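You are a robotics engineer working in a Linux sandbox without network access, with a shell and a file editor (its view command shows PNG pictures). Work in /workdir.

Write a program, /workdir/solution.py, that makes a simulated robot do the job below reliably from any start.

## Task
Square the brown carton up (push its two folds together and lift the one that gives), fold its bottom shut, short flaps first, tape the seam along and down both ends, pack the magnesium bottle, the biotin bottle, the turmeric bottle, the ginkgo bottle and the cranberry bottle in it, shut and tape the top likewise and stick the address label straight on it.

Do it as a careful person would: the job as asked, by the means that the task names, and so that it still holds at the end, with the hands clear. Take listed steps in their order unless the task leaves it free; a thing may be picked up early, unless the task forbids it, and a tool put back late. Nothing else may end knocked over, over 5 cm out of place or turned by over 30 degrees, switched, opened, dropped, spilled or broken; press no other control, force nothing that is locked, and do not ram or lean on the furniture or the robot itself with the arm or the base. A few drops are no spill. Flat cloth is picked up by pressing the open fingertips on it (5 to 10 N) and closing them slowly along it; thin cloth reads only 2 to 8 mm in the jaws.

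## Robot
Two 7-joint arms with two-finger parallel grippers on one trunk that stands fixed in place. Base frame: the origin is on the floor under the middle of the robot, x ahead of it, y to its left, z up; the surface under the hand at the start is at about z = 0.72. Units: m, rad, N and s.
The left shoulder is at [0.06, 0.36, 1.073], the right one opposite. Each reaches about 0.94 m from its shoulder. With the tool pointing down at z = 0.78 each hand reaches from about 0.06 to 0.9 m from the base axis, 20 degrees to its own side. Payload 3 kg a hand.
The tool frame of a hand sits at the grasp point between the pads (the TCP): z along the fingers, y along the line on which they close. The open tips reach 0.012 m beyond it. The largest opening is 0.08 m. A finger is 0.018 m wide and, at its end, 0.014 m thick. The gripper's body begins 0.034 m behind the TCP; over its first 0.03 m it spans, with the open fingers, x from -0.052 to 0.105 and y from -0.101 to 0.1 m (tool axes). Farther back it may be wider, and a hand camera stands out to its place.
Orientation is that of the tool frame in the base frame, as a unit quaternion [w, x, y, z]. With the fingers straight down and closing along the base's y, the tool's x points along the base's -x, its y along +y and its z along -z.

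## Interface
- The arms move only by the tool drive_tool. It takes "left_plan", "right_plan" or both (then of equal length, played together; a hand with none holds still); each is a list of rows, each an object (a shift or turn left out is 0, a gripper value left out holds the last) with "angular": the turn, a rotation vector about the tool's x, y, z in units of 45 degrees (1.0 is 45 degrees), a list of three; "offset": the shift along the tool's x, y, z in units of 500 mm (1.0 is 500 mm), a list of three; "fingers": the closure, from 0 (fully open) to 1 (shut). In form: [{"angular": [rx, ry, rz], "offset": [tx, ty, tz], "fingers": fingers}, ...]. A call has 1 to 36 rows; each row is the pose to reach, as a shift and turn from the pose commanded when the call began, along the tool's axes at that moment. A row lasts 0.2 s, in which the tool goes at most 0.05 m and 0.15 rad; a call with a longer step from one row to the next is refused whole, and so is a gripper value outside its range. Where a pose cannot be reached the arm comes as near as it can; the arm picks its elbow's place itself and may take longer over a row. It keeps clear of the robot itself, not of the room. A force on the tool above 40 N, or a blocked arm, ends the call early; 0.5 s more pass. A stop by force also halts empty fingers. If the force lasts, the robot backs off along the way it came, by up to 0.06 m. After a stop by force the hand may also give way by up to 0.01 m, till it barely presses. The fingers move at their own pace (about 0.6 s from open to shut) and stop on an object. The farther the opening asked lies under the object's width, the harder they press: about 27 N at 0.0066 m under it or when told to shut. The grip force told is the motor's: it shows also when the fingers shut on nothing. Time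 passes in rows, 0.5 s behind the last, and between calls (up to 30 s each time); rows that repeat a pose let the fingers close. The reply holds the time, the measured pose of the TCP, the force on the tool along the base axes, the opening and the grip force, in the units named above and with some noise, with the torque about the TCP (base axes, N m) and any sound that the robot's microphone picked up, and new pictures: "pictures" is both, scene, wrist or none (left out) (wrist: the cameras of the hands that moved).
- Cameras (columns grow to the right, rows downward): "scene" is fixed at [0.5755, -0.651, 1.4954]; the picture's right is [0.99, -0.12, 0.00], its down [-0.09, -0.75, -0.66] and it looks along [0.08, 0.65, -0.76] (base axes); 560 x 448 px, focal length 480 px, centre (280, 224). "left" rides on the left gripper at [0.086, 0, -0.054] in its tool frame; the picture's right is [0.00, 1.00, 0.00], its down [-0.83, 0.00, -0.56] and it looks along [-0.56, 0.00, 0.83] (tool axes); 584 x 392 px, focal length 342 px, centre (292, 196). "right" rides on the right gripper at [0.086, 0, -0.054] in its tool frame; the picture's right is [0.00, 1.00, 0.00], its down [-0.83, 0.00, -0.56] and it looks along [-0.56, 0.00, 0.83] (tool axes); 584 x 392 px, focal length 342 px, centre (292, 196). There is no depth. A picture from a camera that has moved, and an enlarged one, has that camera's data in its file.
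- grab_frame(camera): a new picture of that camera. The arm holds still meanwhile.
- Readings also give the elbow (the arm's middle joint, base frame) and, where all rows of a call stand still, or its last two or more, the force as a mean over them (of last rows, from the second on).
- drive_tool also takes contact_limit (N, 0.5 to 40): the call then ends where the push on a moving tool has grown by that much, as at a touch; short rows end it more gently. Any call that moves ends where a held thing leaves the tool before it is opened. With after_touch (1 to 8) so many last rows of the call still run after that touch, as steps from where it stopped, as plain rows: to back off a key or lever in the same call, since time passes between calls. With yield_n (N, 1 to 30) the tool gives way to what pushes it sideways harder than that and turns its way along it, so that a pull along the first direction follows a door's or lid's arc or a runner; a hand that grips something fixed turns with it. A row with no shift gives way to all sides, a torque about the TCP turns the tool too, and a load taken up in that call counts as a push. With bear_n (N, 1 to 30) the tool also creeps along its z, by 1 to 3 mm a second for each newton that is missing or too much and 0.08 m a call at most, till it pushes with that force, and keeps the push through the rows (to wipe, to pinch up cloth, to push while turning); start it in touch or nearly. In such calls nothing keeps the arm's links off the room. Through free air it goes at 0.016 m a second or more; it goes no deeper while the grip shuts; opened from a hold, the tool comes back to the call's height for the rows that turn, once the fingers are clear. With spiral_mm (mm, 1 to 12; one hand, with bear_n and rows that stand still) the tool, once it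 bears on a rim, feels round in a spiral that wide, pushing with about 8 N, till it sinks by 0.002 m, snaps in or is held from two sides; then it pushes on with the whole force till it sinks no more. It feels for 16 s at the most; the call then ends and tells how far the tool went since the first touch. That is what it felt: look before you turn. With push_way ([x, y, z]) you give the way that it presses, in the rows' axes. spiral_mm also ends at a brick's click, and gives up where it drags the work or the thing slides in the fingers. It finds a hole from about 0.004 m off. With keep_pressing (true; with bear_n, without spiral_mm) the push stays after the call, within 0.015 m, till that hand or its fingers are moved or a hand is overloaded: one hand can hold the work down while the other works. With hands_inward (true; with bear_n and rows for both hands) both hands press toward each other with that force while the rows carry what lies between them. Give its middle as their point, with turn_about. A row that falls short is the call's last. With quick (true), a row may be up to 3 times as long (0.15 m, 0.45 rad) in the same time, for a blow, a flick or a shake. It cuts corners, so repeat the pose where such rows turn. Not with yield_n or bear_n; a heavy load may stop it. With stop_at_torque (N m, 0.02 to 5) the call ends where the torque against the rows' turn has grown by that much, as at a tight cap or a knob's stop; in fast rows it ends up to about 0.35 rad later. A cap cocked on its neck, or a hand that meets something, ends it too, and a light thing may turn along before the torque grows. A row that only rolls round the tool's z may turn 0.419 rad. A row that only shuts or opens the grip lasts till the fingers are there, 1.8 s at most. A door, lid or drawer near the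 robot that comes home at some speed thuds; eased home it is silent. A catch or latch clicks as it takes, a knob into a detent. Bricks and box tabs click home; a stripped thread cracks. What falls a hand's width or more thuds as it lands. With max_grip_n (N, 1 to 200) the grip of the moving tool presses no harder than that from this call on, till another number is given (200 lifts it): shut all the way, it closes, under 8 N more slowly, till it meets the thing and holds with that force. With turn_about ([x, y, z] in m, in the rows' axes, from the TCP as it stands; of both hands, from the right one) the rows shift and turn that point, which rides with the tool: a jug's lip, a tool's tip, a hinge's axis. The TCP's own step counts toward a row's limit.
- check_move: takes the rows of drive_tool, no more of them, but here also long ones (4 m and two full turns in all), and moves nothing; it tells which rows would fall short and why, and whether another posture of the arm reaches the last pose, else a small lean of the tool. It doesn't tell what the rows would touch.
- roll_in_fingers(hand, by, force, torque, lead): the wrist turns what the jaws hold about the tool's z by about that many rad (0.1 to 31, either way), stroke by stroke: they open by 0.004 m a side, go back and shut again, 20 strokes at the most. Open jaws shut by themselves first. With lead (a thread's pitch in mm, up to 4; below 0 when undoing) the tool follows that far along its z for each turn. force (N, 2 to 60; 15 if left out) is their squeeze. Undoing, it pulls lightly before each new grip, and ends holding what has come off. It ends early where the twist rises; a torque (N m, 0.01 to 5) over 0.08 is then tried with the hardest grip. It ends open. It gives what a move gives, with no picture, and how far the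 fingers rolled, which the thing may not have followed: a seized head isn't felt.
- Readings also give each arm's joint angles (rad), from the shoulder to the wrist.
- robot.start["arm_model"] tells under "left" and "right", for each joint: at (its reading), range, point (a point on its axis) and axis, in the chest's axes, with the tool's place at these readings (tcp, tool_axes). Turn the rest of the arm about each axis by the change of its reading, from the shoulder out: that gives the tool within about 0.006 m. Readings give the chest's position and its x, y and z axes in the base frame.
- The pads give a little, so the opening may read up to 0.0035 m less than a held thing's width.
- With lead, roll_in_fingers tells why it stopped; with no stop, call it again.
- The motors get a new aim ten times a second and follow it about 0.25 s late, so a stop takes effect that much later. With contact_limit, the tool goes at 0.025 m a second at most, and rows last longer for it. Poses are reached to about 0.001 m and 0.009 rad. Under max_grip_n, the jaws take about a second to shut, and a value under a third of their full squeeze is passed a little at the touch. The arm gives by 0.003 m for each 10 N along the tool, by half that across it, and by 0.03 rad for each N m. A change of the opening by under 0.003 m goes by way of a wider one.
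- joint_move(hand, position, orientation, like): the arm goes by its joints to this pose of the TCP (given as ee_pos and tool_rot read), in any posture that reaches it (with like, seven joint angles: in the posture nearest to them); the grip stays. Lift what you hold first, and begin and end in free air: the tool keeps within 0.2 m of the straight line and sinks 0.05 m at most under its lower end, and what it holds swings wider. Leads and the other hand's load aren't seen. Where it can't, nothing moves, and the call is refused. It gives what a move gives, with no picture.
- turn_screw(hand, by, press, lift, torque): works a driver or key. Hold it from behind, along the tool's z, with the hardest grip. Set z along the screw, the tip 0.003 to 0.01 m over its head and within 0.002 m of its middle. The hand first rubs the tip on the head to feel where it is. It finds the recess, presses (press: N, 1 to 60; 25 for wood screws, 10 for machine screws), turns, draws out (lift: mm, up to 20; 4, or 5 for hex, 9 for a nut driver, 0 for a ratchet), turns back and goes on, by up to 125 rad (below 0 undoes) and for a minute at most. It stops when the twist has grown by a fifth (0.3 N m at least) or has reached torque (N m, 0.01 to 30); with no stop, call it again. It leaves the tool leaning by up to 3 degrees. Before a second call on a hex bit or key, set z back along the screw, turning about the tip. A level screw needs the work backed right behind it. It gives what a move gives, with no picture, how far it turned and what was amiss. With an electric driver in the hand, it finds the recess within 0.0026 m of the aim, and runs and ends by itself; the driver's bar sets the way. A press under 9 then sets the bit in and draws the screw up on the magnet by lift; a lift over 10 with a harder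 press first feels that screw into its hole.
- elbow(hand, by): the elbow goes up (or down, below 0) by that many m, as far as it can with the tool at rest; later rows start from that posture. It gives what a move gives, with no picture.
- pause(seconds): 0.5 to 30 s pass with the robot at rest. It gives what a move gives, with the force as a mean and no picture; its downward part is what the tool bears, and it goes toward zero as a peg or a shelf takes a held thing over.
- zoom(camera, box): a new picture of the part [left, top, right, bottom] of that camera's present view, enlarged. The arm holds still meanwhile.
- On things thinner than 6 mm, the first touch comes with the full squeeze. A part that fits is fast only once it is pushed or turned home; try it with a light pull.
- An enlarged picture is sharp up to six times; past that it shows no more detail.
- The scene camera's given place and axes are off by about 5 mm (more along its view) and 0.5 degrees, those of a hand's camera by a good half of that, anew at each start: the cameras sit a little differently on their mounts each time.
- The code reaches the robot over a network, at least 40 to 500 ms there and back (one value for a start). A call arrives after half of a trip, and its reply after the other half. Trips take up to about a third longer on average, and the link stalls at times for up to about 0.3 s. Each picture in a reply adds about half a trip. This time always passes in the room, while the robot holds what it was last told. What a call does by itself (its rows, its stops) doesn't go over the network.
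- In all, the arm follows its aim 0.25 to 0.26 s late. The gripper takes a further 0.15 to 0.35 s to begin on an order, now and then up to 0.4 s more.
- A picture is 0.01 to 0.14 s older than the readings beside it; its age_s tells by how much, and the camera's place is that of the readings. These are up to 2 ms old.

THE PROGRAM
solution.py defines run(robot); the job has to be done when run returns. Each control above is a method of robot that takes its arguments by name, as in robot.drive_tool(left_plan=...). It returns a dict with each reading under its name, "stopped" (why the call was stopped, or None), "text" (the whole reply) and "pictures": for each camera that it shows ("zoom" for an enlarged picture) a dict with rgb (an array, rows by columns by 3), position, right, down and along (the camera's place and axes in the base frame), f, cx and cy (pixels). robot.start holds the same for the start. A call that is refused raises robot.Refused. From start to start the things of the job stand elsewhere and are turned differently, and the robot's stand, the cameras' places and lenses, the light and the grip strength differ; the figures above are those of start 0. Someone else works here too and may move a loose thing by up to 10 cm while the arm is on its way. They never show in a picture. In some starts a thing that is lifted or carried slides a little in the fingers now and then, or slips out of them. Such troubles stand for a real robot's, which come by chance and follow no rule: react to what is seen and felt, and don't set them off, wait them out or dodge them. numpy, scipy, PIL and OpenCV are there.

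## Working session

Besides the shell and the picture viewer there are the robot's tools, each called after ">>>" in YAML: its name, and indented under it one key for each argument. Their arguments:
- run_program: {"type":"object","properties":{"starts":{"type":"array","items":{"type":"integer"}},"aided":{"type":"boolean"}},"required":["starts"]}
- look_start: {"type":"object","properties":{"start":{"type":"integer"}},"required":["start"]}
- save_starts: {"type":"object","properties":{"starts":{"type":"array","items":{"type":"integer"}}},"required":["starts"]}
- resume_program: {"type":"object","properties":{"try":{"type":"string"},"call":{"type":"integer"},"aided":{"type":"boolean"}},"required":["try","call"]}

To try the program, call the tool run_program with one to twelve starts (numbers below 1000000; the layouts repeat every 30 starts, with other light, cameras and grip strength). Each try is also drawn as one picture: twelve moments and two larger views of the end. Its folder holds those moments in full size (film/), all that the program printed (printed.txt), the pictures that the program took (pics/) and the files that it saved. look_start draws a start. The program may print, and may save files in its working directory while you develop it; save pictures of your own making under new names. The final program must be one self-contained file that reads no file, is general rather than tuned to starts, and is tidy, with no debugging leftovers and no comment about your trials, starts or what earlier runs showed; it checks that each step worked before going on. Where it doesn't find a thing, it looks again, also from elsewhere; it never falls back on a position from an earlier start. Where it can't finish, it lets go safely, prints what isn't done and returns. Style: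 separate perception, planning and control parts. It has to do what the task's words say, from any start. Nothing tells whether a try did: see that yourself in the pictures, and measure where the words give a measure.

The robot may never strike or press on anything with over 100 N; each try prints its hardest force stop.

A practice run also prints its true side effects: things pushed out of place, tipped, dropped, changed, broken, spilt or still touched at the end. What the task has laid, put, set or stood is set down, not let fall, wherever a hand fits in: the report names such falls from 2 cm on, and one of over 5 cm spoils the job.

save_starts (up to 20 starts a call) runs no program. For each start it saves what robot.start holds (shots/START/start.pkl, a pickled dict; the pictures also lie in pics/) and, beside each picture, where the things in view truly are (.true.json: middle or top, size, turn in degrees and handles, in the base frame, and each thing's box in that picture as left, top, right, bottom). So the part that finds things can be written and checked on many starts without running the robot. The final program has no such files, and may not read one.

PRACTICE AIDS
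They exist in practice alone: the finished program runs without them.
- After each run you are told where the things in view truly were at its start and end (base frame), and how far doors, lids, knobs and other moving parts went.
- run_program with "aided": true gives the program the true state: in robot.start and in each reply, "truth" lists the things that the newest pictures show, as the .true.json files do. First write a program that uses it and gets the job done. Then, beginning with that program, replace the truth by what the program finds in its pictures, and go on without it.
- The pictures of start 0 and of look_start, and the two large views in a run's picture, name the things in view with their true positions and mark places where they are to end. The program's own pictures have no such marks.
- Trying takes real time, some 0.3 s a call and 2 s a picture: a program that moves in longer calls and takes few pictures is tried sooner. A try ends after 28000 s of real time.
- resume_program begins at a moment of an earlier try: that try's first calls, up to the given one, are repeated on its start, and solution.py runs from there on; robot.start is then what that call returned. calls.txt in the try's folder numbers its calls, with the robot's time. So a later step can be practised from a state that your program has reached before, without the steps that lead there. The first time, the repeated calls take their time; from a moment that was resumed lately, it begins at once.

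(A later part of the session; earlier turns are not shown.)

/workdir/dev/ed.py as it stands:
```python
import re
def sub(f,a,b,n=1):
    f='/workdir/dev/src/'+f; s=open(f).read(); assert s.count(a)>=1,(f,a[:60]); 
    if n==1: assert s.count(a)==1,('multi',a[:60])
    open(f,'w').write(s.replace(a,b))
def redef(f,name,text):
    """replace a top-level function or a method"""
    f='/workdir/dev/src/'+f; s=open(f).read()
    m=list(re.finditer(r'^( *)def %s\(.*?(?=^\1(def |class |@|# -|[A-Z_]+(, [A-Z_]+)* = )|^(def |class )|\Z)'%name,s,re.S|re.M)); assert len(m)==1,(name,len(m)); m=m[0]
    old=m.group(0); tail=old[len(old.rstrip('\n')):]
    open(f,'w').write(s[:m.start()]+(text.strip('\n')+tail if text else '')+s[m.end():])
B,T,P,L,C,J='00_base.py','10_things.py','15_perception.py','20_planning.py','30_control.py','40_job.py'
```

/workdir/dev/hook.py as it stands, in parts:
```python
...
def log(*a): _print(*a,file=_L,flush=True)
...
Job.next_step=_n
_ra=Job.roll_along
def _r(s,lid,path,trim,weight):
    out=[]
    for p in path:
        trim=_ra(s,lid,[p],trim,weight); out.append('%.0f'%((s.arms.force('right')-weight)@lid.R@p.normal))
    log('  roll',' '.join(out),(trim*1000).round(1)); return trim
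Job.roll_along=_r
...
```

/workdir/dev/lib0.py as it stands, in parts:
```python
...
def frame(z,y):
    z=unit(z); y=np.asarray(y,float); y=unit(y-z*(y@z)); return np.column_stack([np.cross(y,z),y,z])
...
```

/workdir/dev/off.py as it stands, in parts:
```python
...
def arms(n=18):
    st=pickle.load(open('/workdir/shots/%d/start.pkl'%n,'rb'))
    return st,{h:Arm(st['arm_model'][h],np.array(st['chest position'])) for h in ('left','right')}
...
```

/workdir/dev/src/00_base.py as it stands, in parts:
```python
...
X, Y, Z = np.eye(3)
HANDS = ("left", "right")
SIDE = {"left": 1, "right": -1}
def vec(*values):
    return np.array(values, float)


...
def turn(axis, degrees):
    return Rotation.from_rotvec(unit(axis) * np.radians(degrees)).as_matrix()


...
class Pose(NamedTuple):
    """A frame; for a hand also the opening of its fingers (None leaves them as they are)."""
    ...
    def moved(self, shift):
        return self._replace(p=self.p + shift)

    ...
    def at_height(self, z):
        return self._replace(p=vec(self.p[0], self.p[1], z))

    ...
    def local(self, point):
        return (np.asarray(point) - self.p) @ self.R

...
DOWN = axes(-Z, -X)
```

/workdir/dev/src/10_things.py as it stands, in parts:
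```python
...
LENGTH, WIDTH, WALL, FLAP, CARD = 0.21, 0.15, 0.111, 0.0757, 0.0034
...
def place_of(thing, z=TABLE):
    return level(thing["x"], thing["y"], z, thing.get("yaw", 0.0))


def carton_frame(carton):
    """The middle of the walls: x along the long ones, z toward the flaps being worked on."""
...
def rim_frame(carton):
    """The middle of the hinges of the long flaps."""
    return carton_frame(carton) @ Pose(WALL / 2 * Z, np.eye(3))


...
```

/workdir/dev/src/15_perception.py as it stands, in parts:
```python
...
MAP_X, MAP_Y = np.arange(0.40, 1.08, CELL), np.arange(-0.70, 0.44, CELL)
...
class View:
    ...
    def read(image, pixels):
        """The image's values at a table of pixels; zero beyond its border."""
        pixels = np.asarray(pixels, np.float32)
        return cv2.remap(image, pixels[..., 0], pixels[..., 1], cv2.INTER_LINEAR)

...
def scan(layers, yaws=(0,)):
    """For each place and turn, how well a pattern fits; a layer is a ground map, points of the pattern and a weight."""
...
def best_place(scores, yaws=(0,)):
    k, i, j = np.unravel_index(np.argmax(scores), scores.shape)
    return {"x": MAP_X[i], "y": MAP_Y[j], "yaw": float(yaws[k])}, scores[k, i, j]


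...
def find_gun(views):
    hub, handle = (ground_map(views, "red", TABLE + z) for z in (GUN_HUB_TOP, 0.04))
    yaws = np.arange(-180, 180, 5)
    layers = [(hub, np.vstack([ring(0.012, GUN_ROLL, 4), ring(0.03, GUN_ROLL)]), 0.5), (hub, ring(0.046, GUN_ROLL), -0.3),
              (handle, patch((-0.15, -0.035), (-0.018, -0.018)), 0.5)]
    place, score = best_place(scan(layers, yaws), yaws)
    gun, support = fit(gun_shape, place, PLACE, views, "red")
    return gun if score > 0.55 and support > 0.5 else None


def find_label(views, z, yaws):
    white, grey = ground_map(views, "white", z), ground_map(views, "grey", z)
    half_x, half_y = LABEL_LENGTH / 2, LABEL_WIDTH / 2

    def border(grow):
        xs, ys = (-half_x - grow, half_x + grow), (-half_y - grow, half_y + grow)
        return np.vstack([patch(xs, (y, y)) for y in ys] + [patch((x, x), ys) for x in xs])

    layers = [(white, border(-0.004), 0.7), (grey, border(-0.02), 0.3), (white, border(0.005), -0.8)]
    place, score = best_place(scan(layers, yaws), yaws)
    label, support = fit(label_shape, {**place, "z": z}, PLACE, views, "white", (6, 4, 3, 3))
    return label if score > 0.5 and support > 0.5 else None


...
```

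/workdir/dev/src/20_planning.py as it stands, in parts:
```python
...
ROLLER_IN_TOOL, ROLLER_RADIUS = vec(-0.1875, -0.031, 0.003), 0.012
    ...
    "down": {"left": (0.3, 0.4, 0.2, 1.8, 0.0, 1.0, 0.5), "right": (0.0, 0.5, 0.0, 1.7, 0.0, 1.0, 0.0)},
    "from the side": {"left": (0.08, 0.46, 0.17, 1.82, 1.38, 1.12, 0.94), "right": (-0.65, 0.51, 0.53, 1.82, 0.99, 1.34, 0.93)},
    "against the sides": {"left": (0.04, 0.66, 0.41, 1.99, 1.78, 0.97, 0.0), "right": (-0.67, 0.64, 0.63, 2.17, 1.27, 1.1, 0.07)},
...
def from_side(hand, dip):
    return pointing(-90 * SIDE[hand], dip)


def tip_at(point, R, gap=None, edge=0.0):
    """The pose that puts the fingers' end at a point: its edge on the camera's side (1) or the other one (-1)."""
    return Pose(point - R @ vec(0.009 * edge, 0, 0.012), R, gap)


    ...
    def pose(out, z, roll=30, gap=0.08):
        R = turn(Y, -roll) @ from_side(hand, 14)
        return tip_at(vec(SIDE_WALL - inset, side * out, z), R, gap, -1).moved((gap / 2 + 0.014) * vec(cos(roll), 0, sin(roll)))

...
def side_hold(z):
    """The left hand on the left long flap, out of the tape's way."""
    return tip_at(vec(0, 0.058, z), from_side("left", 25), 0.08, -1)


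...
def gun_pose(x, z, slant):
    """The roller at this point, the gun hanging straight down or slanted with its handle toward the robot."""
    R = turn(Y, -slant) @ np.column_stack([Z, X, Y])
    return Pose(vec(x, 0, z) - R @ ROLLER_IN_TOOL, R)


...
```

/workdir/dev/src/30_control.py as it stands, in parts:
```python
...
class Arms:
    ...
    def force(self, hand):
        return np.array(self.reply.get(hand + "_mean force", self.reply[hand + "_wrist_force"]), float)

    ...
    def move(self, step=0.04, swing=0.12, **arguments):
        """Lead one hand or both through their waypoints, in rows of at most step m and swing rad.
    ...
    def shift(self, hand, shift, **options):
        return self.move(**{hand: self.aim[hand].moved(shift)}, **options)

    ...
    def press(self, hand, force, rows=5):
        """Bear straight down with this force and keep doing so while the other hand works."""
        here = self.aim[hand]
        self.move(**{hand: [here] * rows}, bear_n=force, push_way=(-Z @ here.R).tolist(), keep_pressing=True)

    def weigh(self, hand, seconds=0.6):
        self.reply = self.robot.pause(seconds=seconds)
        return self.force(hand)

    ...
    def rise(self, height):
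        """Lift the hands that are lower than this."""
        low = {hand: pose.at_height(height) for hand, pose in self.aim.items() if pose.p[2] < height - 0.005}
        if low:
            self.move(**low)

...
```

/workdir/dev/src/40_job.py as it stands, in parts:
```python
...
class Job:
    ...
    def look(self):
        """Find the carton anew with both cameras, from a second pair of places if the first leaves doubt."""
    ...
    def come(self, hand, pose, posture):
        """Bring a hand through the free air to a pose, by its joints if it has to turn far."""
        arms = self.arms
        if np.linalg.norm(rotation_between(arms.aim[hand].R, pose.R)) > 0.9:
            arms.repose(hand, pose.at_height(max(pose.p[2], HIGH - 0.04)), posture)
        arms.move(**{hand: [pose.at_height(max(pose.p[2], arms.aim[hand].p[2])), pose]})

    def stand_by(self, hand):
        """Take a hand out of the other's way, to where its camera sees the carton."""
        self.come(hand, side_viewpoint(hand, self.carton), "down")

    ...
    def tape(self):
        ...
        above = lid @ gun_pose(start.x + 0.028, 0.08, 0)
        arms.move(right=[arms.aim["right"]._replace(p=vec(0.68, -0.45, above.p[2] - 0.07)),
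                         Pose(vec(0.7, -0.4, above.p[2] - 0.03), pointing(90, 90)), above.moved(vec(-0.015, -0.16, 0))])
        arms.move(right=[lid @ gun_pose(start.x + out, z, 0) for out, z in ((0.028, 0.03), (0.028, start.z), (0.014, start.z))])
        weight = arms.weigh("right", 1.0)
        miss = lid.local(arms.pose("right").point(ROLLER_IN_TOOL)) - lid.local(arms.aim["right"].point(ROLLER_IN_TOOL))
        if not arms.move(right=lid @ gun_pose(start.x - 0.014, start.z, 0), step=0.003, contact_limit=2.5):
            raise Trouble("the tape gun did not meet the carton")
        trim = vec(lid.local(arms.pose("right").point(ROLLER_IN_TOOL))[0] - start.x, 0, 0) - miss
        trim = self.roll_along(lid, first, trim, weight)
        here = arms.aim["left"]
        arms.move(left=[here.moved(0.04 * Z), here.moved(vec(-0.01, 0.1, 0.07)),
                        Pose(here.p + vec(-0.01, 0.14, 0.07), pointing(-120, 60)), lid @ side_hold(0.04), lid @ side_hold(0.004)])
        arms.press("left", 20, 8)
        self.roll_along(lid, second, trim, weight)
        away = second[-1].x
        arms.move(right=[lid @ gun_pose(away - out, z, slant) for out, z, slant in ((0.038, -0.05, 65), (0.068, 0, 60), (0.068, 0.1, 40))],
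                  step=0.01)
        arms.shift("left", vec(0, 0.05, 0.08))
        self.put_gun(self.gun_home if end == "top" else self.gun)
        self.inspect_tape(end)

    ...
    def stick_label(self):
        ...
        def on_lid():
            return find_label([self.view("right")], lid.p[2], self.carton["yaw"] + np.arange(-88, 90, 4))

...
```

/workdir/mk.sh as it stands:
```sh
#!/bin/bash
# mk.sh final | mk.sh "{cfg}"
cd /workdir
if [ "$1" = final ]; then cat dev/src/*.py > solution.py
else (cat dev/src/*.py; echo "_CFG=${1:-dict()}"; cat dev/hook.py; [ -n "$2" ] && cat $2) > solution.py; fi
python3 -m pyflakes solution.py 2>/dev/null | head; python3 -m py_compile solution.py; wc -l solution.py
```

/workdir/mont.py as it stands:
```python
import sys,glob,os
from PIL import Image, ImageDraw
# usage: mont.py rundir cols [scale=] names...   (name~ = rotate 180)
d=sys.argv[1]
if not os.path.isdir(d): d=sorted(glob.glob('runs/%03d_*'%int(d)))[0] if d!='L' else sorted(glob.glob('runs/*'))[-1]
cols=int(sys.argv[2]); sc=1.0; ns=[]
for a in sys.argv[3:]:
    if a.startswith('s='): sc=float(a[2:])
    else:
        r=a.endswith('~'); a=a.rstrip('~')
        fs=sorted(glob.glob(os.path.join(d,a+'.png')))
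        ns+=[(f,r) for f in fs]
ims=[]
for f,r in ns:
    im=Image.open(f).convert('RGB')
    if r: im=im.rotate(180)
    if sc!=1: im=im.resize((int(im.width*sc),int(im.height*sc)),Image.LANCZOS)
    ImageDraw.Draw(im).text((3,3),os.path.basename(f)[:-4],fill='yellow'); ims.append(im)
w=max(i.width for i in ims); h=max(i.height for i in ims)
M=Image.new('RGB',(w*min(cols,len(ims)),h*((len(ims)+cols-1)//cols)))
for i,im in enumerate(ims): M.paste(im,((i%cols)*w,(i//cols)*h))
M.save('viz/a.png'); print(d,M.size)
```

View /workdir/viz/a.png

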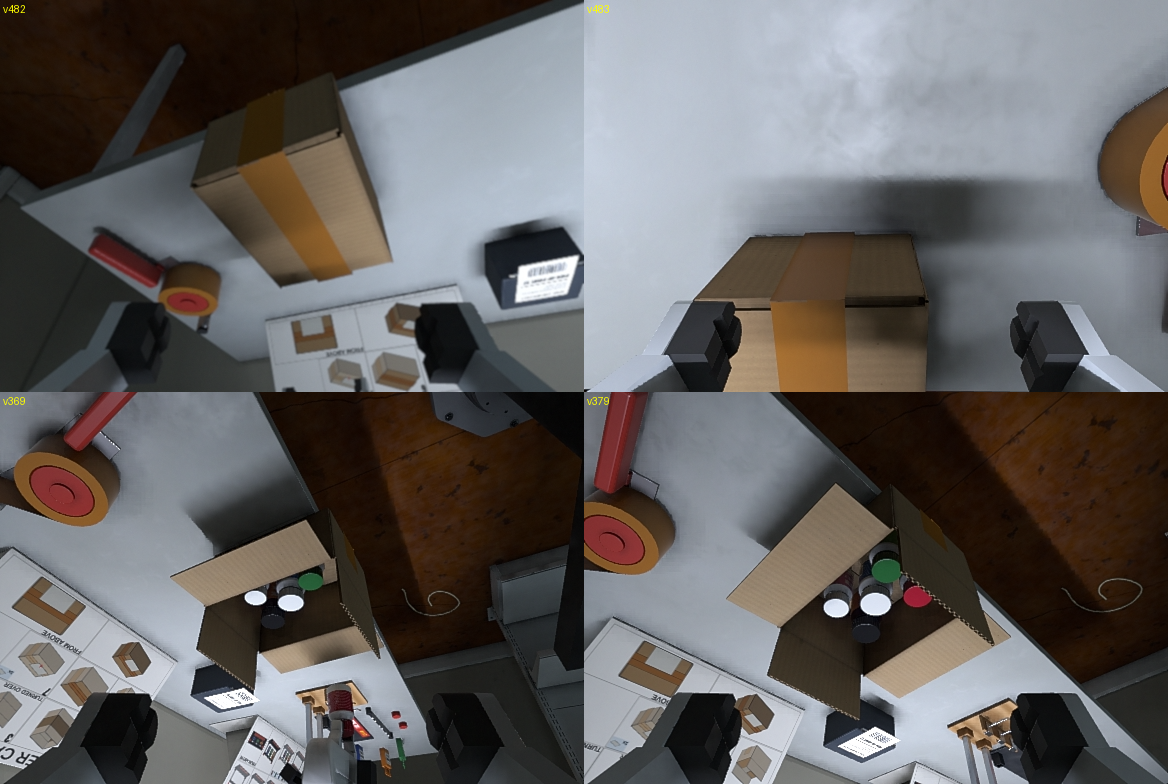

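```bash
cd /workdir; cat > /tmp/a.py <<'E'
exec(open('/workdir/dev/ed.py').read())
sub(P,'def find_label(views, z, yaws):','def find_label(views, z, yaws, carton=None):\n    """The label at this height: anywhere, or on the carton."""')
sub(P,'''    place, score = best_place(scan(layers, yaws), yaws)
    label, support''','''    allowed = np.hypot(MAP_X[:, None] - carton["x"], MAP_Y - carton["y"]) < 0.11 if carton else 1
    place, score = best_place(scan(layers, yaws) * allowed, yaws)
    label, support''')
sub(J,'self.carton["yaw"] + np.arange(-88, 90, 4))','self.carton["yaw"] + np.arange(-88, 90, 4), self.carton)')
sub(J,'''        trim = vec(lid.local(arms.pose("right").point(ROLLER_IN_TOOL))[0] - start.x, 0, 0) - miss
        trim = self.roll_along(lid, first, trim, weight)
''','''        depth = start.x - lid.local(arms.pose("right").point(ROLLER_IN_TOOL))[0]
        track = lid.moved(-lid.R @ miss)
        depth = self.roll_along(track, first, depth, weight)
''')
sub(J,'self.roll_along(lid, second, trim, weight)','self.roll_along(track, second, depth, weight)')
redef(J,'roll_along','''
    def roll_along(self, lid, path, depth, weight):
        """Lead the roller along the path, trimming its depth by the force with which the carton bears it."""
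        for point in path:
            for _ in range(4):
                sunk = -(depth + point.give * point.force) * point.normal
                self.arms.move(right=(lid @ gun_pose(point.x, point.z, point.slant)).moved(lid.R @ sunk), step=0.008, swing=0.06)
                excess = (self.arms.force("right") - weight) @ lid.R @ point.normal - point.force
                depth -= np.clip(0.5 * point.give * excess, -0.002, 0.002)
                if excess > -2:
                    break
        return depth
''')
s=open('/workdir/dev/hook.py').read().replace("(trim*1000).round(1))","'%.1f'%(trim*1000))"); open('/workdir/dev/hook.py','w').write(s)
E
python3 /tmp/a.py
./mk.sh "dict(maxtries=1,maxtrouble=0,state='/workdir/runs/061_start18/state489.pkl')"
```

```text
1752 solution.py
```

>>> resume_program:
  try: "061_start18"
  call: 489
  aided: true

```text
start 18: the program ran to its end; ended at 1036 s after 34 calls; force stops 1, the hardest at 40 N; side effects: none; picture: runs/062_start18/film.png
truly, at the start (base frame, m): brown carton middle [0.735, -0.06, 0.722], turned -90.0 degrees; magnesium bottle middle [0.625, 0.125, 0.764], turned -80.0 degrees; brown carton inside top [0.685, -0.06, 0.798], turned -90.0 degrees; biotin bottle middle [0.655, 0.21, 0.758], turned -105.0 degrees; turmeric bottle middle [0.715, 0.125, 0.763], turned -65.0 degrees; ginkgo bottle middle [0.755, 0.21, 0.761], turned -90.0 degrees; cranberry bottle middle [0.805, 0.125, 0.762], turned -98.0 degrees; address label middle [0.93, 0.165, 0.795], turned -90.0 degrees; brown carton back bottom flap middle [0.641, -0.21, 0.731], turned to 0.0 degrees (shut 90.0, open 0.0); brown carton front bottom flap middle [0.641, -0.06, 0.722], turned to 0.0 degrees (shut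 90.0, open 0.0); brown carton left bottom flap middle [0.645, -0.03, 0.728], turned to 0.0 degrees (shut 90.0, open 0.0); brown carton back wall middle [0.735, -0.21, 0.731], turned to 178.0 degrees (shut 90.0, open 0.0); brown carton right wall middle [0.735, -0.24, 0.724], turned to 2.0 degrees (shut 90.0, open 0.0); brown carton left wall middle [0.735, -0.03, 0.728], turned to 2.0 degrees (shut 90.0, open 0.0); display hook middle [0.721, 0.363, 0.755], turned -90.0 degrees; stand post middle [0.815, 0.375, 0.809], turned -90.0 degrees
truly, at the end (base frame, m): brown carton middle [0.624, -0.043, 0.777], turned -1.0 degrees; address label middle [0.62, -0.151, 0.835], turned -91.0 degrees; brown carton left top flap middle [0.555, -0.119, 0.829], turned to 89.9 degrees (shut 90.0, open 0.0); brown carton front top flap middle [0.623, -0.081, 0.833], turned to 90.3 degrees (shut 90.0, open 0.0); brown carton back top flap middle [0.624, -0.158, 0.833], turned to 90.2 degrees (shut 90.0, open 0.0); brown carton left wall middle [0.517, -0.119, 0.777], turned to 89.3 degrees (shut 90.0, open 0.0); brown carton back wall middle [0.624, -0.197, 0.777], turned to 90.7 degrees (shut 90.0, open 0.0); brown carton right top flap middle [0.693, -0.121, 0.829], turned to 89.9 degrees (shut 90.0, open 0.0); brown carton right wall middle [0.731, -0.121, 0.777], turned to 89.3 degrees (shut 90.0, open 0.0)
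truly, parts that move: brown carton back bottom flap turns from 90 (shut) to 0 (open) degrees: 0 at the start, 0 to 90.1 on the way, 90 at the end; brown carton front bottom flap turns from 90 (shut) to 0 (open) degrees: 0 at the start, 0 to 90.2 on the way, 90 at the end; brown carton left bottom flap turns from 90 (shut) to 0 (open) degrees: 0 at the start, 0 to 89.9 on the way, 89.7 at the end; brown carton back wall turns from 90 (shut) to 0 (open) degrees: 178 at the start, 90.7 to 178 on the way, 90.7 at the end; brown carton right wall turns from 90 (shut) to 0 (open) degrees: 2 at the start, 2 to 89.3 on the way, 89.3 at the end; brown carton left wall turns from 90 (shut) to 0 (open) degrees: 2 at the start, 2 to 89.3 on the way, 89.3 at the end; brown carton right top flap turns from 90 (shut) to 0 (open) degrees: -0 at the start, -0 to 101.1 on the way, 89.9 at the end; brown carton back top flap turns from 90 (shut) to 0 (open) degrees: 0.7 at the start, -158.2 to 90.9 on the way, 90.2 at the end
Trying again: stopped in row 4 (right hand): the force on the tool passed its limit at 40 N (the readings are from after the stop); the commanded pose is now the measured one
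```

```bash
cd /workdir/runs/062_start18; cut -c1-200 log.txt; sed 's/q\[[^]]*\]//g' trace.txt | cut -c1-150; ls v*.png
```

```text
  see 493 upright x=0.627 y=-0.120 yaw=1 corner=92 right=87 far=90 left=82 near=90 sup 0.92 err [-1. -1.  0.] -0 bbf=90 btf=90 bw=91 fbf=90 ftf=90 ltf=90 lw=89 rtf=90 rw=89
STEP stick_label call 493 t=973 wall 5
  find_label 495 address label None [0.93, 0.165, 0.795]
  find_label 499 address label x=0.931 y=0.164 yaw=-0 z=0.795 err [ 1. -1.]
  find_label 511 address label x=0.620 y=-0.150 yaw=-1 z=0.834 err [-0.  1.]
  TEXT 517 stick_label:1640 stopped in row 4 (right hand): the force on the tool passed its limit at 40 N (the readings are from after the stop); the commanded pose is now the measured one
PRINT Trying again: stopped in row 4 (right hand): the force on the tool passed its limit at 40 N (the readings are from after the stop); the commanded pose is now the measured one
  see 523 upright x=0.624 y=-0.120 yaw=-1 corner=91 right=85 far=90 left=83 near=90 sup 0.87 err [-1.  0.  0.] 0 bbf=90 btf=90 bw=91 fbf=90 ftf=90 ltf=90 lw=89 rtf=90 rw=89
STEP stick_label call 523 t=1035 wall 90
STOPPED by dev
END t=1035 calls 523 wall 90
490 972 drive come:1187 L [0.471 0.036 1.106] F[ 0.5 -0.2 -0.1] g0.0798  | 
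491 973 drive come:1187 R [ 0.472 -0.274  1.105] F[-0.1  0.2  0.6] g0.0798  | 
494 976 drive come:1187 R [ 0.483 -0.413  1.127] F[ 0.  -0.2  0.3] g0.0798  | 
496 980 drive views_from:1118 L [0.727 0.231 1.053] F[-0.1  0.8  0. ] g0.0798  | 
498 983 drive views_from:1118 L [0.726 0.091 1.054] F[-0.7  0.3 -0.1] g0.0798  | 
500 987 joint come:1186 L [0.824 0.165 1.08 ] F[-0.7  1.1 -0.5] g0.0798  | 
501 990 drive come:1187 L [0.825 0.164 0.853] F[ 0.1 -0.5 -0.6] g0.0502  | 
502 991 drive stick_label:1621 L [0.884 0.164 0.813] F[ 0.2  0.6 -0.1] g0.0502  | 
503 994 drive stick_label:1622 L [0.883 0.164 0.813] F[-2.2  1.5  0.6] g0.0003  | 
504 998 drive stick_label:1623 L [0.745 0.163 0.893] F[ 1.7  0.4 -0.1] g0.0003  | 
505 1003 drive stick_label:1626 L [ 0.605 -0.151  0.942] F[0.3 1.2 0.4] g0.0003  | 
506 1006 drive stick_label:1627 L [ 0.583 -0.152  0.861] F[-0.3  1.1 -0.4] g0.0003  | 
507 1007 drive stick_label:1628 L [ 0.583 -0.152  0.861] F[ 0.1 -0.5  0.7] g0.0119  | 
508 1010 drive stick_label:1629 L [ 0.532 -0.153  0.866] F[ 0.7 -0.8  0.2] g0.0119  | 
509 1012 drive stick_label:1630 L [ 0.504 -0.152  1.017] F[-0.7  0.5  0. ] g0.0119  | 
510 1015 drive come:1187 L [0.482 0.172 1.126] F[0.8 0.3 0.4] g0.0798  | 
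512 1017 drive come:1187 L [0.482 0.171 1.126] F[ 0.4 -0.9 -0.4] g0.0798  | 
513 1020 joint come:1186 R [ 0.619 -0.168  1.079] F[0.5 0.3 0.1] g0.0798  | 
514 1022 drive come:1187 R [ 0.618 -0.166  0.87 ] F[ 0.8 -0.6  0.3] g0.0001  | 
515 1023 drive stick_label:1640 R [ 0.618 -0.166  0.849] F[ 0.2 -1.3 -0.2] g0.0001  | 
516 1026 drive stick_label:1641 R [ 0.619 -0.167  0.847] F[-3.7 -1.4  8. ] g0.0001  | 
517 1027 drive stick_label:1640 R [ 0.62  -0.132  0.847] F[0.  1.2 0.9] g0.0001  | stopped in row 4 (right hand): the force on the tool passed its lim
518 1029 drive withdraw:1222 R [ 0.621 -0.133  0.906] F[-0.1 -0.6 -0.5] g0.0001  | 
519 1031 drive back_off:1202 R [ 0.62  -0.131  1.08 ] F[ 0.1 -0.2 -1.2] g0.0001  | 
520 1032 drive come:1187 L [0.47  0.032 1.103] F[-0.4  0.6  0.6] g0.0798  | 
521 1035 drive come:1187 R [ 0.471 -0.275  1.105] F[-0.1 -0.8 -0.1] g0.0795  | 
v492.png
v493.png
v495.png
v497.png
v499.png
v511.png
v522.png
v523.png
```

```bash
cd /workdir; python3 mont.py 62 2 v511 v522 2>&1 | tail -1; sed -n '/^def main/,$p' runs/054_start18/solution.py | head -40; cut -c1-200 runs/054_start18/log.txt | tail -12; cut -c1-200 runs/053_start18/log.txt | tail
```

```text
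runs/062_start18 (1168, 392)
def main(b):
    c=A(0.629,-0.114,0.8347); C=rot(Z,2)
    w=campose(A(0.63,-0.42,0.89),A(0.63,-0.15,0.86))
    b.go(right=[(A(0.68,-0.3,1.0),),w])
    E=A(0.05,-0.034,0)
    def at(beta,pitch,dz=0):
        t=np.radians(beta); R=LP(pitch)
        H=E+0.075*A(-np.cos(t),0,np.sin(t))+dz*Z
        return c+C@(H-0.034*R[:,2]),C@R
    b.go(left=[(A(0.66,0.1,0.98),),at(52,32,0.03)]); lab(b,'r0')
    b.go(left=at(52,32,0.0),step=0.01); lab(b,'r1')
    b.go(left=[at(be,p) for be,p in ((45,34),(35,37),(25,40))],step=0.01); lab(b,'r2')
    b.go(left=[at(be,p) for be,p in ((15,44),(7,48),(1,48))],step=0.01); lab(b,'r3')
    b.grip('left',0.012); lab(b,'r4')
    p,R=b.cmd['left']
    for k,d in enumerate((0.01,0.025,0.05)):
        b.go(left=(p-C@X*d+0.1*d*Z,),step=0.005); lab(b,'r%d'%(5+k))
    b.go(left=(p-C@X*0.08+0.08*Z,)); lab(b,'r8')
r0 ([0.65, -0.15, 0.907], -87.0, 45, [0.869, 0.945]) [ 0.6089 -0.1501  0.9446] [ 0.2  0.2 -0.1] 0.0001
r1 ([0.65, -0.148, 0.877], -87.0, 45, [0.839, 0.915]) [ 0.6086 -0.1493  0.9142] [-0.2  0.2  0.1] 0.0001
r2 ([0.638, -0.149, 0.863], -87.0, 29, [0.835, 0.891]) [ 0.59   -0.1504  0.89  ] [ 0.1 -0.1  0.8] 0.0001
r3 ([0.635, -0.15, 0.849], -88.0, 0, [0.835, 0.863]) [ 0.5849 -0.1514  0.8626] [-0.5  0.  -0.1] 0.0001
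r4 ([0.633, -0.15, 0.847], -88.0, 0, [0.835, 0.86]) [ 0.5848 -0.1514  0.8627] [-0.7  0.2  0.2] 0.0123
r5 ([0.63, -0.15, 0.846], -88.0, 11, [0.835, 0.857]) [ 0.5759 -0.1517  0.864 ] [-0.4  0.2  0.3] 0.0123
r6 ([0.628, -0.15, 0.835], -88.0, 0, [0.835, 0.835]) [ 0.5604 -0.1511  0.865 ] [-0.6  0.  -0.6] 0.0123
r7 ([0.628, -0.15, 0.835], -88.0, 0, [0.835, 0.835]) [ 0.5344 -0.1535  0.8683] [-0.7 -0.3  0.2] 0.0123
r8 ([0.628, -0.15, 0.835], -88.0, 0, [0.835, 0.835]) [ 0.5065 -0.1537  0.9423] [ 1.   0.6 -0.1] 0.0123
 left t=730.1 [0.6996 0.165  0.9201] err [0. 0. 0.] 0.0 F [ 0.3 -0.3 -0.3] gap 0.0798 q [-0.15  0.47  0.47  2.02 -2.36  0.49  0.81]
s0 ([0.932, 0.165, 0.804], -90.0, 0, [0.795, 0.814]) [0.8788 0.1657 0.8128] [-2.4  0.6 16.8] 0.0004
s1 ([0.901, 0.165, 0.812], -90.0, 43, [0.787, 0.838]) [0.8569 0.1658 0.8071] [-0.3 -0.3  0.3] 0.0003
s2 ([0.871, 0.164, 0.805], -90.0, 2, [0.794, 0.816]) [0.8178 0.1646 0.8154] [ 0.2 -1.3  0.4] 0.0003
s3 ([0.809, 0.164, 0.793], -90.0, 45, [0.755, 0.831]) [0.7678 0.1646 0.8308] [-0.8  0.4 -0.1] 0.0003
s4 ([0.778, 0.165, 0.843], -90.0, 45, [0.805, 0.881]) [0.7364 0.1656 0.8801] [0.6 0.2 0.3] 0.0003
```

View /workdir/viz/a.png

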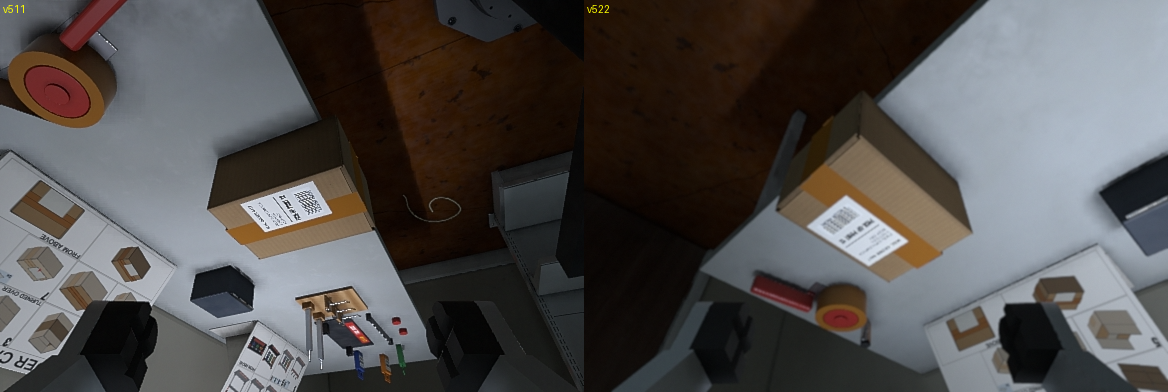

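```bash
cd /workdir; cat > /tmp/x.py <<'E'
def _test(s):
    arms=s.arms; lid=rim_frame(s.carton).moved(CARD/2*Z)
    sheet=place_of(dict(x=0.620,y=-0.150,yaw=-1),lid.p[2])
    def rep(t):
        arms.robot.grab_frame(camera='left'); L=arms.robot.truth.get('address label'); K=arms.robot.truth.get('brown carton'); log(t,L and (L['centre'],L['yaw']),K and (K['centre'],K['yaw']),arms.force('right'),arms.pose('right').p)
    dabs=[sheet@tip_at(vec(x,y,0),DOWN,0.0) for x in (0.0,0.038,-0.038) for y in (-0.018,0.018)]
    s.come('right',dabs[0].moved(0.02*Z),'down')
    for dab in dabs:
        arms.move(right=[arms.aim['right'].at_height(dab.p[2]+0.012),dab.moved(0.012*Z)],step=0.02)
        t=arms.move(right=dab.moved(-0.004*Z),step=0.003,contact_limit=3); log(t,arms.force('right'),arms.pose('right').p)
        arms.move(right=[arms.aim['right']]*5,bear_n=8); rep('dab')
    arms.shift('right',0.02*Z)
    s.come('left',lid@side_hold(0.03),'from the side'); arms.move(left=lid@side_hold(0.004)); arms.press('left',20,8)
    dab=dabs[0]; arms.move(right=[dab.moved(0.02*Z),dab.moved(0.008*Z)]); arms.move(right=dab.moved(-0.004*Z),step=0.003,contact_limit=2)
    arms.move(right=arms.aim['right'].moved(0.02*X),step=0.003,bear_n=4); log(arms.force('right'))
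    arms.shift('right',0.1*Z); arms.shift('left',vec(0,0.05,0.08)); s.stand_by('left'); rep('dragged')
    raise SystemError
E
./mk.sh "dict(state='/workdir/runs/062_start18/state493.pkl',n=512,pre='_test(s)')" /tmp/x.py
```

```text
1769 solution.py
```

>>> resume_program:
  try: "062_start18"
  call: 512
  aided: true

```text
start 18: the program ran to its end; ended at 1066 s after 32 calls; force stops 2, the hardest at 50 N; side effects: none; picture: runs/063_start18/film.png
truly, at the start (base frame, m): brown carton middle [0.735, -0.06, 0.722], turned -90.0 degrees; magnesium bottle middle [0.625, 0.125, 0.764], turned -80.0 degrees; brown carton inside top [0.685, -0.06, 0.798], turned -90.0 degrees; biotin bottle middle [0.655, 0.21, 0.758], turned -105.0 degrees; turmeric bottle middle [0.715, 0.125, 0.763], turned -65.0 degrees; ginkgo bottle middle [0.755, 0.21, 0.761], turned -90.0 degrees; cranberry bottle middle [0.805, 0.125, 0.762], turned -98.0 degrees; address label middle [0.93, 0.165, 0.795], turned -90.0 degrees; brown carton back bottom flap middle [0.641, -0.21, 0.731], turned to 0.0 degrees (shut 90.0, open 0.0); brown carton front bottom flap middle [0.641, -0.06, 0.722], turned to 0.0 degrees (shut 90.0, open 0.0); brown carton left bottom flap middle [0.645, -0.03, 0.728], turned to 0.0 degrees (shut 90.0, open 0.0); brown carton back wall middle [0.735, -0.21, 0.731], turned to 178.0 degrees (shut 90.0, open 0.0); brown carton right wall middle [0.735, -0.24, 0.724], turned to 2.0 degrees (shut 90.0, open 0.0); brown carton left wall middle [0.735, -0.03, 0.728], turned to 2.0 degrees (shut 90.0, open 0.0); display hook middle [0.721, 0.363, 0.755], turned -90.0 degrees; stand post middle [0.815, 0.375, 0.809], turned -90.0 degrees
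truly, at the end (base frame, m): brown carton middle [0.624, -0.042, 0.777], turned -1.0 degrees; address label middle [0.62, -0.151, 0.835], turned -91.0 degrees; brown carton back top flap middle [0.624, -0.158, 0.833], turned to 90.3 degrees (shut 90.0, open 0.0); brown carton left top flap middle [0.555, -0.118, 0.829], turned to 90.0 degrees (shut 90.0, open 0.0); brown carton front top flap middle [0.623, -0.08, 0.833], turned to 90.2 degrees (shut 90.0, open 0.0); brown carton right top flap middle [0.692, -0.12, 0.829], turned to 90.0 degrees (shut 90.0, open 0.0); brown carton left wall middle [0.517, -0.118, 0.777], turned to 89.3 degrees (shut 90.0, open 0.0); brown carton back wall middle [0.624, -0.196, 0.777], turned to 90.8 degrees (shut 90.0, open 0.0); brown carton right wall middle [0.731, -0.121, 0.777], turned to 89.3 degrees (shut 90.0, open 0.0)
truly, parts that move: brown carton back bottom flap turns from 90 (shut) to 0 (open) degrees: 0 at the start, 0 to 0 on the way, 0 at the end; brown carton front bottom flap turns from 90 (shut) to 0 (open) degrees: 0 at the start, 0 to 0 on the way, 0 at the end; brown carton left bottom flap turns from 90 (shut) to 0 (open) degrees: 0 at the start, 0 to 0 on the way, 0 at the end; brown carton back wall turns from 90 (shut) to 0 (open) degrees: 178 at the start, 90.7 to 178 on the way, 90.8 at the end; brown carton right wall turns from 90 (shut) to 0 (open) degrees: 2 at the start, 2 to 89.3 on the way, 89.3 at the end; brown carton left wall turns from 90 (shut) to 0 (open) degrees: 2 at the start, 2 to 89.3 on the way, 89.3 at the end; brown carton left top flap turns from 90 (shut) to 0 (open) degrees: 90 at the start, 89.9 to 90 on the way, 90 at the end; brown carton front top flap turns from 90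 (shut) to 0 (open) degrees: 90.3 at the start, 90.2 to 90.3 on the way, 90.2 at the end
Giving up: stopped in row 6 (left hand): the force on the tool passed its limit at 45 N (the readings are from after the stop) (hand on the other arm); the commanded pose is now the measured one
While backing off: stopped in row 3 (left hand): the force on the tool passed its limit at 50 N (the readings are from after the stop) (hand on the other arm); the commanded pose is now the measured one
Not done: sticking the label on
```

```bash
cd /workdir/runs/063_start18; cut -c1-200 log.txt
```

```text
True [-1.1 -0.1  0.4] [ 0.62  -0.168  0.848]
dab ([0.62, -0.151, 0.835], -91.0) ([0.624, -0.043, 0.777], -1.0) [-2.63 -1.14  7.41] [ 0.62  -0.168  0.847]
True [ 0.2 -0.4  0.8] [ 0.621 -0.131  0.848]
dab ([0.62, -0.151, 0.835], -91.0) ([0.624, -0.043, 0.777], -1.0) [-3.18 -1.16  7.36] [ 0.621 -0.131  0.848]
True [0.5 0.6 0.6] [ 0.657 -0.169  0.848]
dab ([0.62, -0.151, 0.835], -91.0) ([0.624, -0.043, 0.777], -1.0) [-0.99 -1.59  7.03] [ 0.657 -0.169  0.848]
True [0.5 0.6 0.5] [ 0.658 -0.133  0.848]
dab ([0.62, -0.151, 0.835], -91.0) ([0.624, -0.043, 0.777], -1.0) [-3.1  -1.56  7.6 ] [ 0.658 -0.133  0.847]
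True [ 0.5 -0.8  0.3] [ 0.582 -0.168  0.848]
dab ([0.62, -0.151, 0.835], -91.0) ([0.624, -0.043, 0.777], -1.0) [-0.91 -1.62  7.37] [ 0.582 -0.168  0.848]
True [ 1.  -0.8  0.1] [ 0.582 -0.131  0.847]
dab ([0.62, -0.151, 0.835], -91.0) ([0.624, -0.043, 0.777], -1.0) [-2.93 -1.45  7.68] [ 0.582 -0.131  0.847]
  TEXT 541 come:1187 stopped in row 6 (left hand): the force on the tool passed its limit at 45 N (the readings are from after the stop) (hand on the other arm); the commanded pose is now the measured
PRINT Giving up: stopped in row 6 (left hand): the force on the tool passed its limit at 45 N (the readings are from after the stop) (hand on the other arm); the commanded pose is now the measured one
  TEXT 542 withdraw:1222 stopped in row 3 (left hand): the force on the tool passed its limit at 50 N (the readings are from after the stop) (hand on the other arm); the commanded pose is now the meas
PRINT While backing off: stopped in row 3 (left hand): the force on the tool passed its limit at 50 N (the readings are from after the stop) (hand on the other arm); the commanded pose is now the meas
PRINT Not done: sticking the label on
END t=1066 calls 544 wall 67
```

```bash
cd /workdir; tail -6 runs/063_start18/trace.txt | cut -c1-110; cat > /tmp/x.py <<'E'
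def _test(s):
    arms=s.arms; lid=rim_frame(s.carton).moved(CARD/2*Z)
    def rep(t):
        arms.robot.grab_frame(camera='left'); L=arms.robot.truth.get('address label'); K=arms.robot.truth.get('brown carton'); log(t,L and (L['centre'],L['yaw']),K and (K['centre'],K['yaw']),arms.force('right'),arms.pose('right').p)
    arms.rise(1.08); s.stand_by('right')
    s.come('left',lid@side_hold(0.03),'from the side'); arms.move(left=lid@side_hold(0.004)); arms.press('left',25,10)
    dab=tip_at(vec(0.62,-0.165,0.836),from_side('right',40),0.0,-1)
    s.come('right',dab.moved(0.015*Z),'from the side'); arms.move(right=dab.moved(-0.004*Z),step=0.003,contact_limit=2)
    for k in range(4):
        arms.move(right=arms.aim['right'].moved(0.005*X),step=0.002,bear_n=4,push_way=(-Z@dab.R).tolist()); log(arms.force('right'),arms.force('left'),arms.pose('right').p)
    arms.shift('right',0.1*Z); arms.shift('left',vec(0,0.05,0.08)); s.stand_by('right'); s.stand_by('left'); rep('dragged')
    raise SystemError
E
./mk.sh "dict(state='/workdir/runs/062_start18/state493.pkl',n=539,pre='_test(s)')" /tmp/x.py
```

```text
539 1056 drive run:1055 R [ 0.582 -0.131  0.864] F[ 0.9 -1.8 -0.3] g0.0000 q[ 0.2  0.4  0.2  2.1 -0.1  0.6  0.
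540 1059 joint come:1186 L [ 0.626 -0.055  1.08 ] F[-1.  -0.3  0.1] g0.0798 q[0.2 0.3 0.3 1.8 1.4 0.9 1.1] | 
541 1061 drive come:1187 L [ 0.626 -0.057  0.982] F[-2.1 -2.   1.4] g0.0798 q[0.2 0.5 0.3 1.8 1.5 0.9 1. ] | s
542 1063 drive withdraw:1222 R [ 0.574 -0.143  0.872] F[-0.4 -0.1 -0.4] g0.0000 q[ 0.3  0.4  0.2  2.1 -0.2  0.
543 1064 drive withdraw:1222 L [0.628 0.001 1.022] F[-0.4 -0.3 -0.3] g0.0798 q[0.1 0.4 0.2 1.9 1.4 1.  1. ] | 
544 1066 drive back_off:1202 L [0.631 0.002 1.096] F[ 0.5 -0.5 -0.4] g0.0798 q[0.1 0.3 0.2 1.9 1.3 1.  1.1] R 
1764 solution.py
```

>>> resume_program:
  try: "063_start18"
  call: 539
  aided: true

```text
start 18: the program ran to its end; ended at 1102 s after 21 calls; force stops 0; side effects: none; picture: runs/064_start18/film.png
truly, at the start (base frame, m): brown carton middle [0.735, -0.06, 0.722], turned -90.0 degrees; magnesium bottle middle [0.625, 0.125, 0.764], turned -80.0 degrees; brown carton inside top [0.685, -0.06, 0.798], turned -90.0 degrees; biotin bottle middle [0.655, 0.21, 0.758], turned -105.0 degrees; turmeric bottle middle [0.715, 0.125, 0.763], turned -65.0 degrees; ginkgo bottle middle [0.755, 0.21, 0.761], turned -90.0 degrees; cranberry bottle middle [0.805, 0.125, 0.762], turned -98.0 degrees; address label middle [0.93, 0.165, 0.795], turned -90.0 degrees; brown carton back bottom flap middle [0.641, -0.21, 0.731], turned to 0.0 degrees (shut 90.0, open 0.0); brown carton front bottom flap middle [0.641, -0.06, 0.722], turned to 0.0 degrees (shut 90.0, open 0.0); brown carton left bottom flap middle [0.645, -0.03, 0.728], turned to 0.0 degrees (shut 90.0, open 0.0); brown carton back wall middle [0.735, -0.21, 0.731], turned to 178.0 degrees (shut 90.0, open 0.0); brown carton right wall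 middle [0.735, -0.24, 0.724], turned to 2.0 degrees (shut 90.0, open 0.0); brown carton left wall middle [0.735, -0.03, 0.728], turned to 2.0 degrees (shut 90.0, open 0.0); display hook middle [0.721, 0.363, 0.755], turned -90.0 degrees; stand post middle [0.815, 0.375, 0.809], turned -90.0 degrees
truly, at the end (base frame, m): brown carton middle [0.622, -0.038, 0.777], turned 0.0 degrees; address label middle [0.62, -0.147, 0.835], turned -90.0 degrees; brown carton front top flap middle [0.622, -0.077, 0.833], turned to 90.2 degrees (shut 90.0, open 0.0); brown carton back top flap middle [0.624, -0.154, 0.833], turned to 90.1 degrees (shut 90.0, open 0.0); brown carton left top flap middle [0.554, -0.115, 0.829], turned to 89.9 degrees (shut 90.0, open 0.0); brown carton back wall middle [0.624, -0.192, 0.777], turned to 90.7 degrees (shut 90.0, open 0.0)
truly, parts that move: brown carton back bottom flap turns from 90 (shut) to 0 (open) degrees: 0 at the start, 0 to 0 on the way, 0 at the end; brown carton front bottom flap turns from 90 (shut) to 0 (open) degrees: 0 at the start, 0 to 0 on the way, 0 at the end; brown carton left bottom flap turns from 90 (shut) to 0 (open) degrees: 0 at the start, 0 to 0 on the way, 0 at the end; brown carton back wall turns from 90 (shut) to 0 (open) degrees: 178 at the start, 90.7 to 178 on the way, 90.7 at the end; brown carton right wall turns from 90 (shut) to 0 (open) degrees: 2 at the start, 2 to 89.3 on the way, 89.3 at the end; brown carton left wall turns from 90 (shut) to 0 (open) degrees: 2 at the start, 2 to 89.3 on the way, 89.3 at the end; brown carton front top flap turns from 90 (shut) to 0 (open) degrees: 90.3 at the start, 90.2 to 90.3 on the way, 90.2 at the end; brown carton back top flap turns from 90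 (shut) to 0 (open) degrees: 90.1 at the start, 90.1 to 90.2 on the way, 90.1 at the end
```

```bash
cd /workdir/runs/064_start18; cut -c1-200 log.txt; sed 's/q\[[^]]*\]//g' trace.txt | cut -c1-130 | sed -n 3,16p
```

```text
[-0.6 -0.7  4. ] [-3.2  2.6 25.3] [ 0.626 -0.169  0.85 ]
[ 0.6 -0.8  4.1] [-2.7  1.9 24.9] [ 0.631 -0.169  0.85 ]
[-1.   0.2  2.7] [-2.4  1.8 25.5] [ 0.636 -0.17   0.85 ]
[ 0.4 -1.   5.6] [-2.8  1.8 24.6] [ 0.641 -0.169  0.85 ]
dragged ([0.62, -0.147, 0.835], -90.0) ([0.622, -0.038, 0.777], 0.0) [-0.3 -0.5  0.6] [ 0.483 -0.413  1.128]
STOPPED by dev
END t=1101 calls 560 wall 50
542 1062 drive come:1187 R [ 0.482 -0.413  1.128] F[-0.2 -0.5 -0.4] g0.0800  | 
543 1066 joint come:1186 L [ 0.627 -0.054  1.079] F[-0.1  0.2 -0.1] g0.0798  | 
544 1068 drive come:1187 L [ 0.626 -0.055  0.879] F[ 0.2 -0.7  1. ] g0.0798  | 
545 1069 drive run:1055 L [ 0.626 -0.056  0.852] F[-0.2 -0.9  0.1] g0.0798  | 
546 1072 drive run:1055 L [ 0.627 -0.057  0.847] F[-3.9  2.8 25.4] g0.0798  | 
547 1076 joint come:1186 R [ 0.619 -0.168  1.08 ] F[-0.6  0.  -0.6] g0.0800  | 
548 1079 drive come:1187 R [ 0.621 -0.168  0.866] F[0.5 0.  0. ] g0.0001  | 
549 1081 drive run:1055 R [ 0.62  -0.169  0.85 ] F[-0.2  0.6  0.7] g0.0001  | stopped in row 7 (right hand): the force on the tool
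550 1082 drive run:1055 R [ 0.626 -0.169  0.85 ] F[-0.6 -0.7  4. ] g0.0001  | 
551 1084 drive run:1055 R [ 0.631 -0.169  0.85 ] F[ 0.6 -0.8  4.1] g0.0001  | 
552 1085 drive run:1055 R [ 0.636 -0.17   0.85 ] F[-1.   0.2  2.7] g0.0001  | 
553 1087 drive run:1055 R [ 0.641 -0.169  0.85 ] F[ 0.4 -1.   5.6] g0.0001  | 
554 1089 drive run:1055 R [ 0.642 -0.17   0.947] F[-1.   0.  -0.8] g0.0001  | 
555 1090 drive run:1055 L [ 0.625 -0.006  0.917] F[-0.7  0.1  1.3] g0.0798  | 
```

```bash
cd /workdir; cat > /tmp/x.py <<'E'
def _test(s):
    arms=s.arms; s.look(); frame=carton_frame(s.carton)
    def rep(t):
        r=arms.robot.grab_frame(camera='scene'); _Im.fromarray(r['pictures']['scene']['rgb']).save('t_%s.png'%t); L=arms.robot.truth.get('address label'); K=arms.robot.truth.get('brown carton'); log(t,L,K and (K['centre'],K['yaw']))
    def sq(hand,c): return tip_at(vec(0,SIDE[hand]*(WIDTH/2+CARD+c),0.02),turn(Y,-40)@from_side(hand,15),0.06,1)
    for hand in HANDS: s.come(hand,(frame@sq(hand,0.03)).moved(0.08*Z),'against the sides')
    arms.move(**{h:frame@sq(h,0.012) for h in HANDS})
    for c in np.arange(-0.003,-0.02,-0.002):
        arms.move(**{h:frame@sq(h,c) for h in HANDS},step=0.004)
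        if (arms.force('left')-arms.force('right'))[1]/2>20: break
    up=frame.moved(0.09*Z); arms.move(**{h:up@sq(h,c) for h in HANDS},step=0.02)
    for a in (0,50,90,125):
        arms.move(**{h:[up@Pose(np.zeros(3),turn(Y,k))@sq(h,c) for k in np.linspace(max(a-40,0),a,5)] for h in HANDS}); rep(str(a))
    arms.weigh('left',3); rep('end')
    raise SystemError
E
./mk.sh "dict(state='/workdir/runs/062_start18/state493.pkl',n=559,pre='_test(s)')" /tmp/x.py
```

```text
1767 solution.py
```

>>> resume_program:
  try: "064_start18"
  call: 559
  aided: true

```text
start 18: the program ran to its end; ended at 1143 s after 26 calls; force stops 0; side effects: order carton is still touched; order carton back is still touched; picture: runs/065_start18/film.png
truly, at the start (base frame, m): brown carton middle [0.735, -0.06, 0.722], turned -90.0 degrees; magnesium bottle middle [0.625, 0.125, 0.764], turned -80.0 degrees; brown carton inside top [0.685, -0.06, 0.798], turned -90.0 degrees; biotin bottle middle [0.655, 0.21, 0.758], turned -105.0 degrees; turmeric bottle middle [0.715, 0.125, 0.763], turned -65.0 degrees; ginkgo bottle middle [0.755, 0.21, 0.761], turned -90.0 degrees; cranberry bottle middle [0.805, 0.125, 0.762], turned -98.0 degrees; address label middle [0.93, 0.165, 0.795], turned -90.0 degrees; brown carton back bottom flap middle [0.641, -0.21, 0.731], turned to 0.0 degrees (shut 90.0, open 0.0); brown carton front bottom flap middle [0.641, -0.06, 0.722], turned to 0.0 degrees (shut 90.0, open 0.0); brown carton left bottom flap middle [0.645, -0.03, 0.728], turned to 0.0 degrees (shut 90.0, open 0.0); brown carton back wall middle [0.735, -0.21, 0.731], turned to 178.0 degrees (shut 90.0, open 0.0); brown carton right wall middle [0.735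, -0.24, 0.724], turned to 2.0 degrees (shut 90.0, open 0.0); brown carton left wall middle [0.735, -0.03, 0.728], turned to 2.0 degrees (shut 90.0, open 0.0); display hook middle [0.721, 0.363, 0.755], turned -90.0 degrees; stand post middle [0.815, 0.375, 0.809], turned -90.0 degrees
truly, at the end (base frame, m): brown carton middle [0.628, -0.037, 0.865], turned 178.0 degrees; brown carton inside top [0.583, -0.113, 0.89], turned 178.0 degrees; address label middle [0.675, -0.147, 0.836], turned -92.0 degrees; brown carton back wall middle [0.622, -0.191, 0.862], turned to 90.8 degrees (shut 90.0, open 0.0); brown carton front top flap middle [0.674, -0.077, 0.835], turned to 90.1 degrees (shut 90.0, open 0.0); brown carton back top flap middle [0.671, -0.154, 0.833], turned to 89.9 degrees (shut 90.0, open 0.0); brown carton front bottom flap middle [0.579, -0.074, 0.894], turned to 89.9 degrees (shut 90.0, open 0.0); brown carton back bottom flap middle [0.576, -0.152, 0.892], turned to 89.9 degrees (shut 90.0, open 0.0); brown carton left top flap middle [0.705, -0.116, 0.895], turned to 89.8 degrees (shut 90.0, open 0.0); brown carton left bottom flap middle [0.617, -0.114, 0.949], turned to 89.7 degrees (shut 90.0, open 0.0); brown carton left wall middle [0.681, -0.116, 0.954], turned to 89.3 degrees (shut 90.0, open 0.0); red tape gun middle [0.778, -0.429, 0.749], turned 9.0 degrees; label feeder middle [0.956, 0.165, 0.757], turned -90.0 degrees; stand post middle [0.815, 0.375, 0.809], turned -90.0 degrees
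truly, parts that move: brown carton back bottom flap turns from 90 (shut) to 0 (open) degrees: 0 at the start, 0 to 89.9 on the way, 89.9 at the end; brown carton front bottom flap turns from 90 (shut) to 0 (open) degrees: 0 at the start, 0 to 90 on the way, 89.9 at the end; brown carton left bottom flap turns from 90 (shut) to 0 (open) degrees: 0 at the start, 0 to 89.7 on the way, 89.7 at the end; brown carton back wall turns from 90 (shut) to 0 (open) degrees: 178 at the start, 90.7 to 178 on the way, 90.8 at the end; brown carton right wall turns from 90 (shut) to 0 (open) degrees: 2 at the start, 2 to 89.3 on the way, 89.3 at the end; brown carton left wall turns from 90 (shut) to 0 (open) degrees: 2 at the start, 2 to 89.3 on the way, 89.3 at the end; brown carton left top flap turns from 90 (shut) to 0 (open) degrees: 89.9 at the start, 89.8 to 89.9 on the way, 89.8 at the end; brown carton back top flap turns from 90 (shut) to 0 (open) degrees: 90.2 at the start, 89.9 to 90.2 on the way, 89.9 at the end
```

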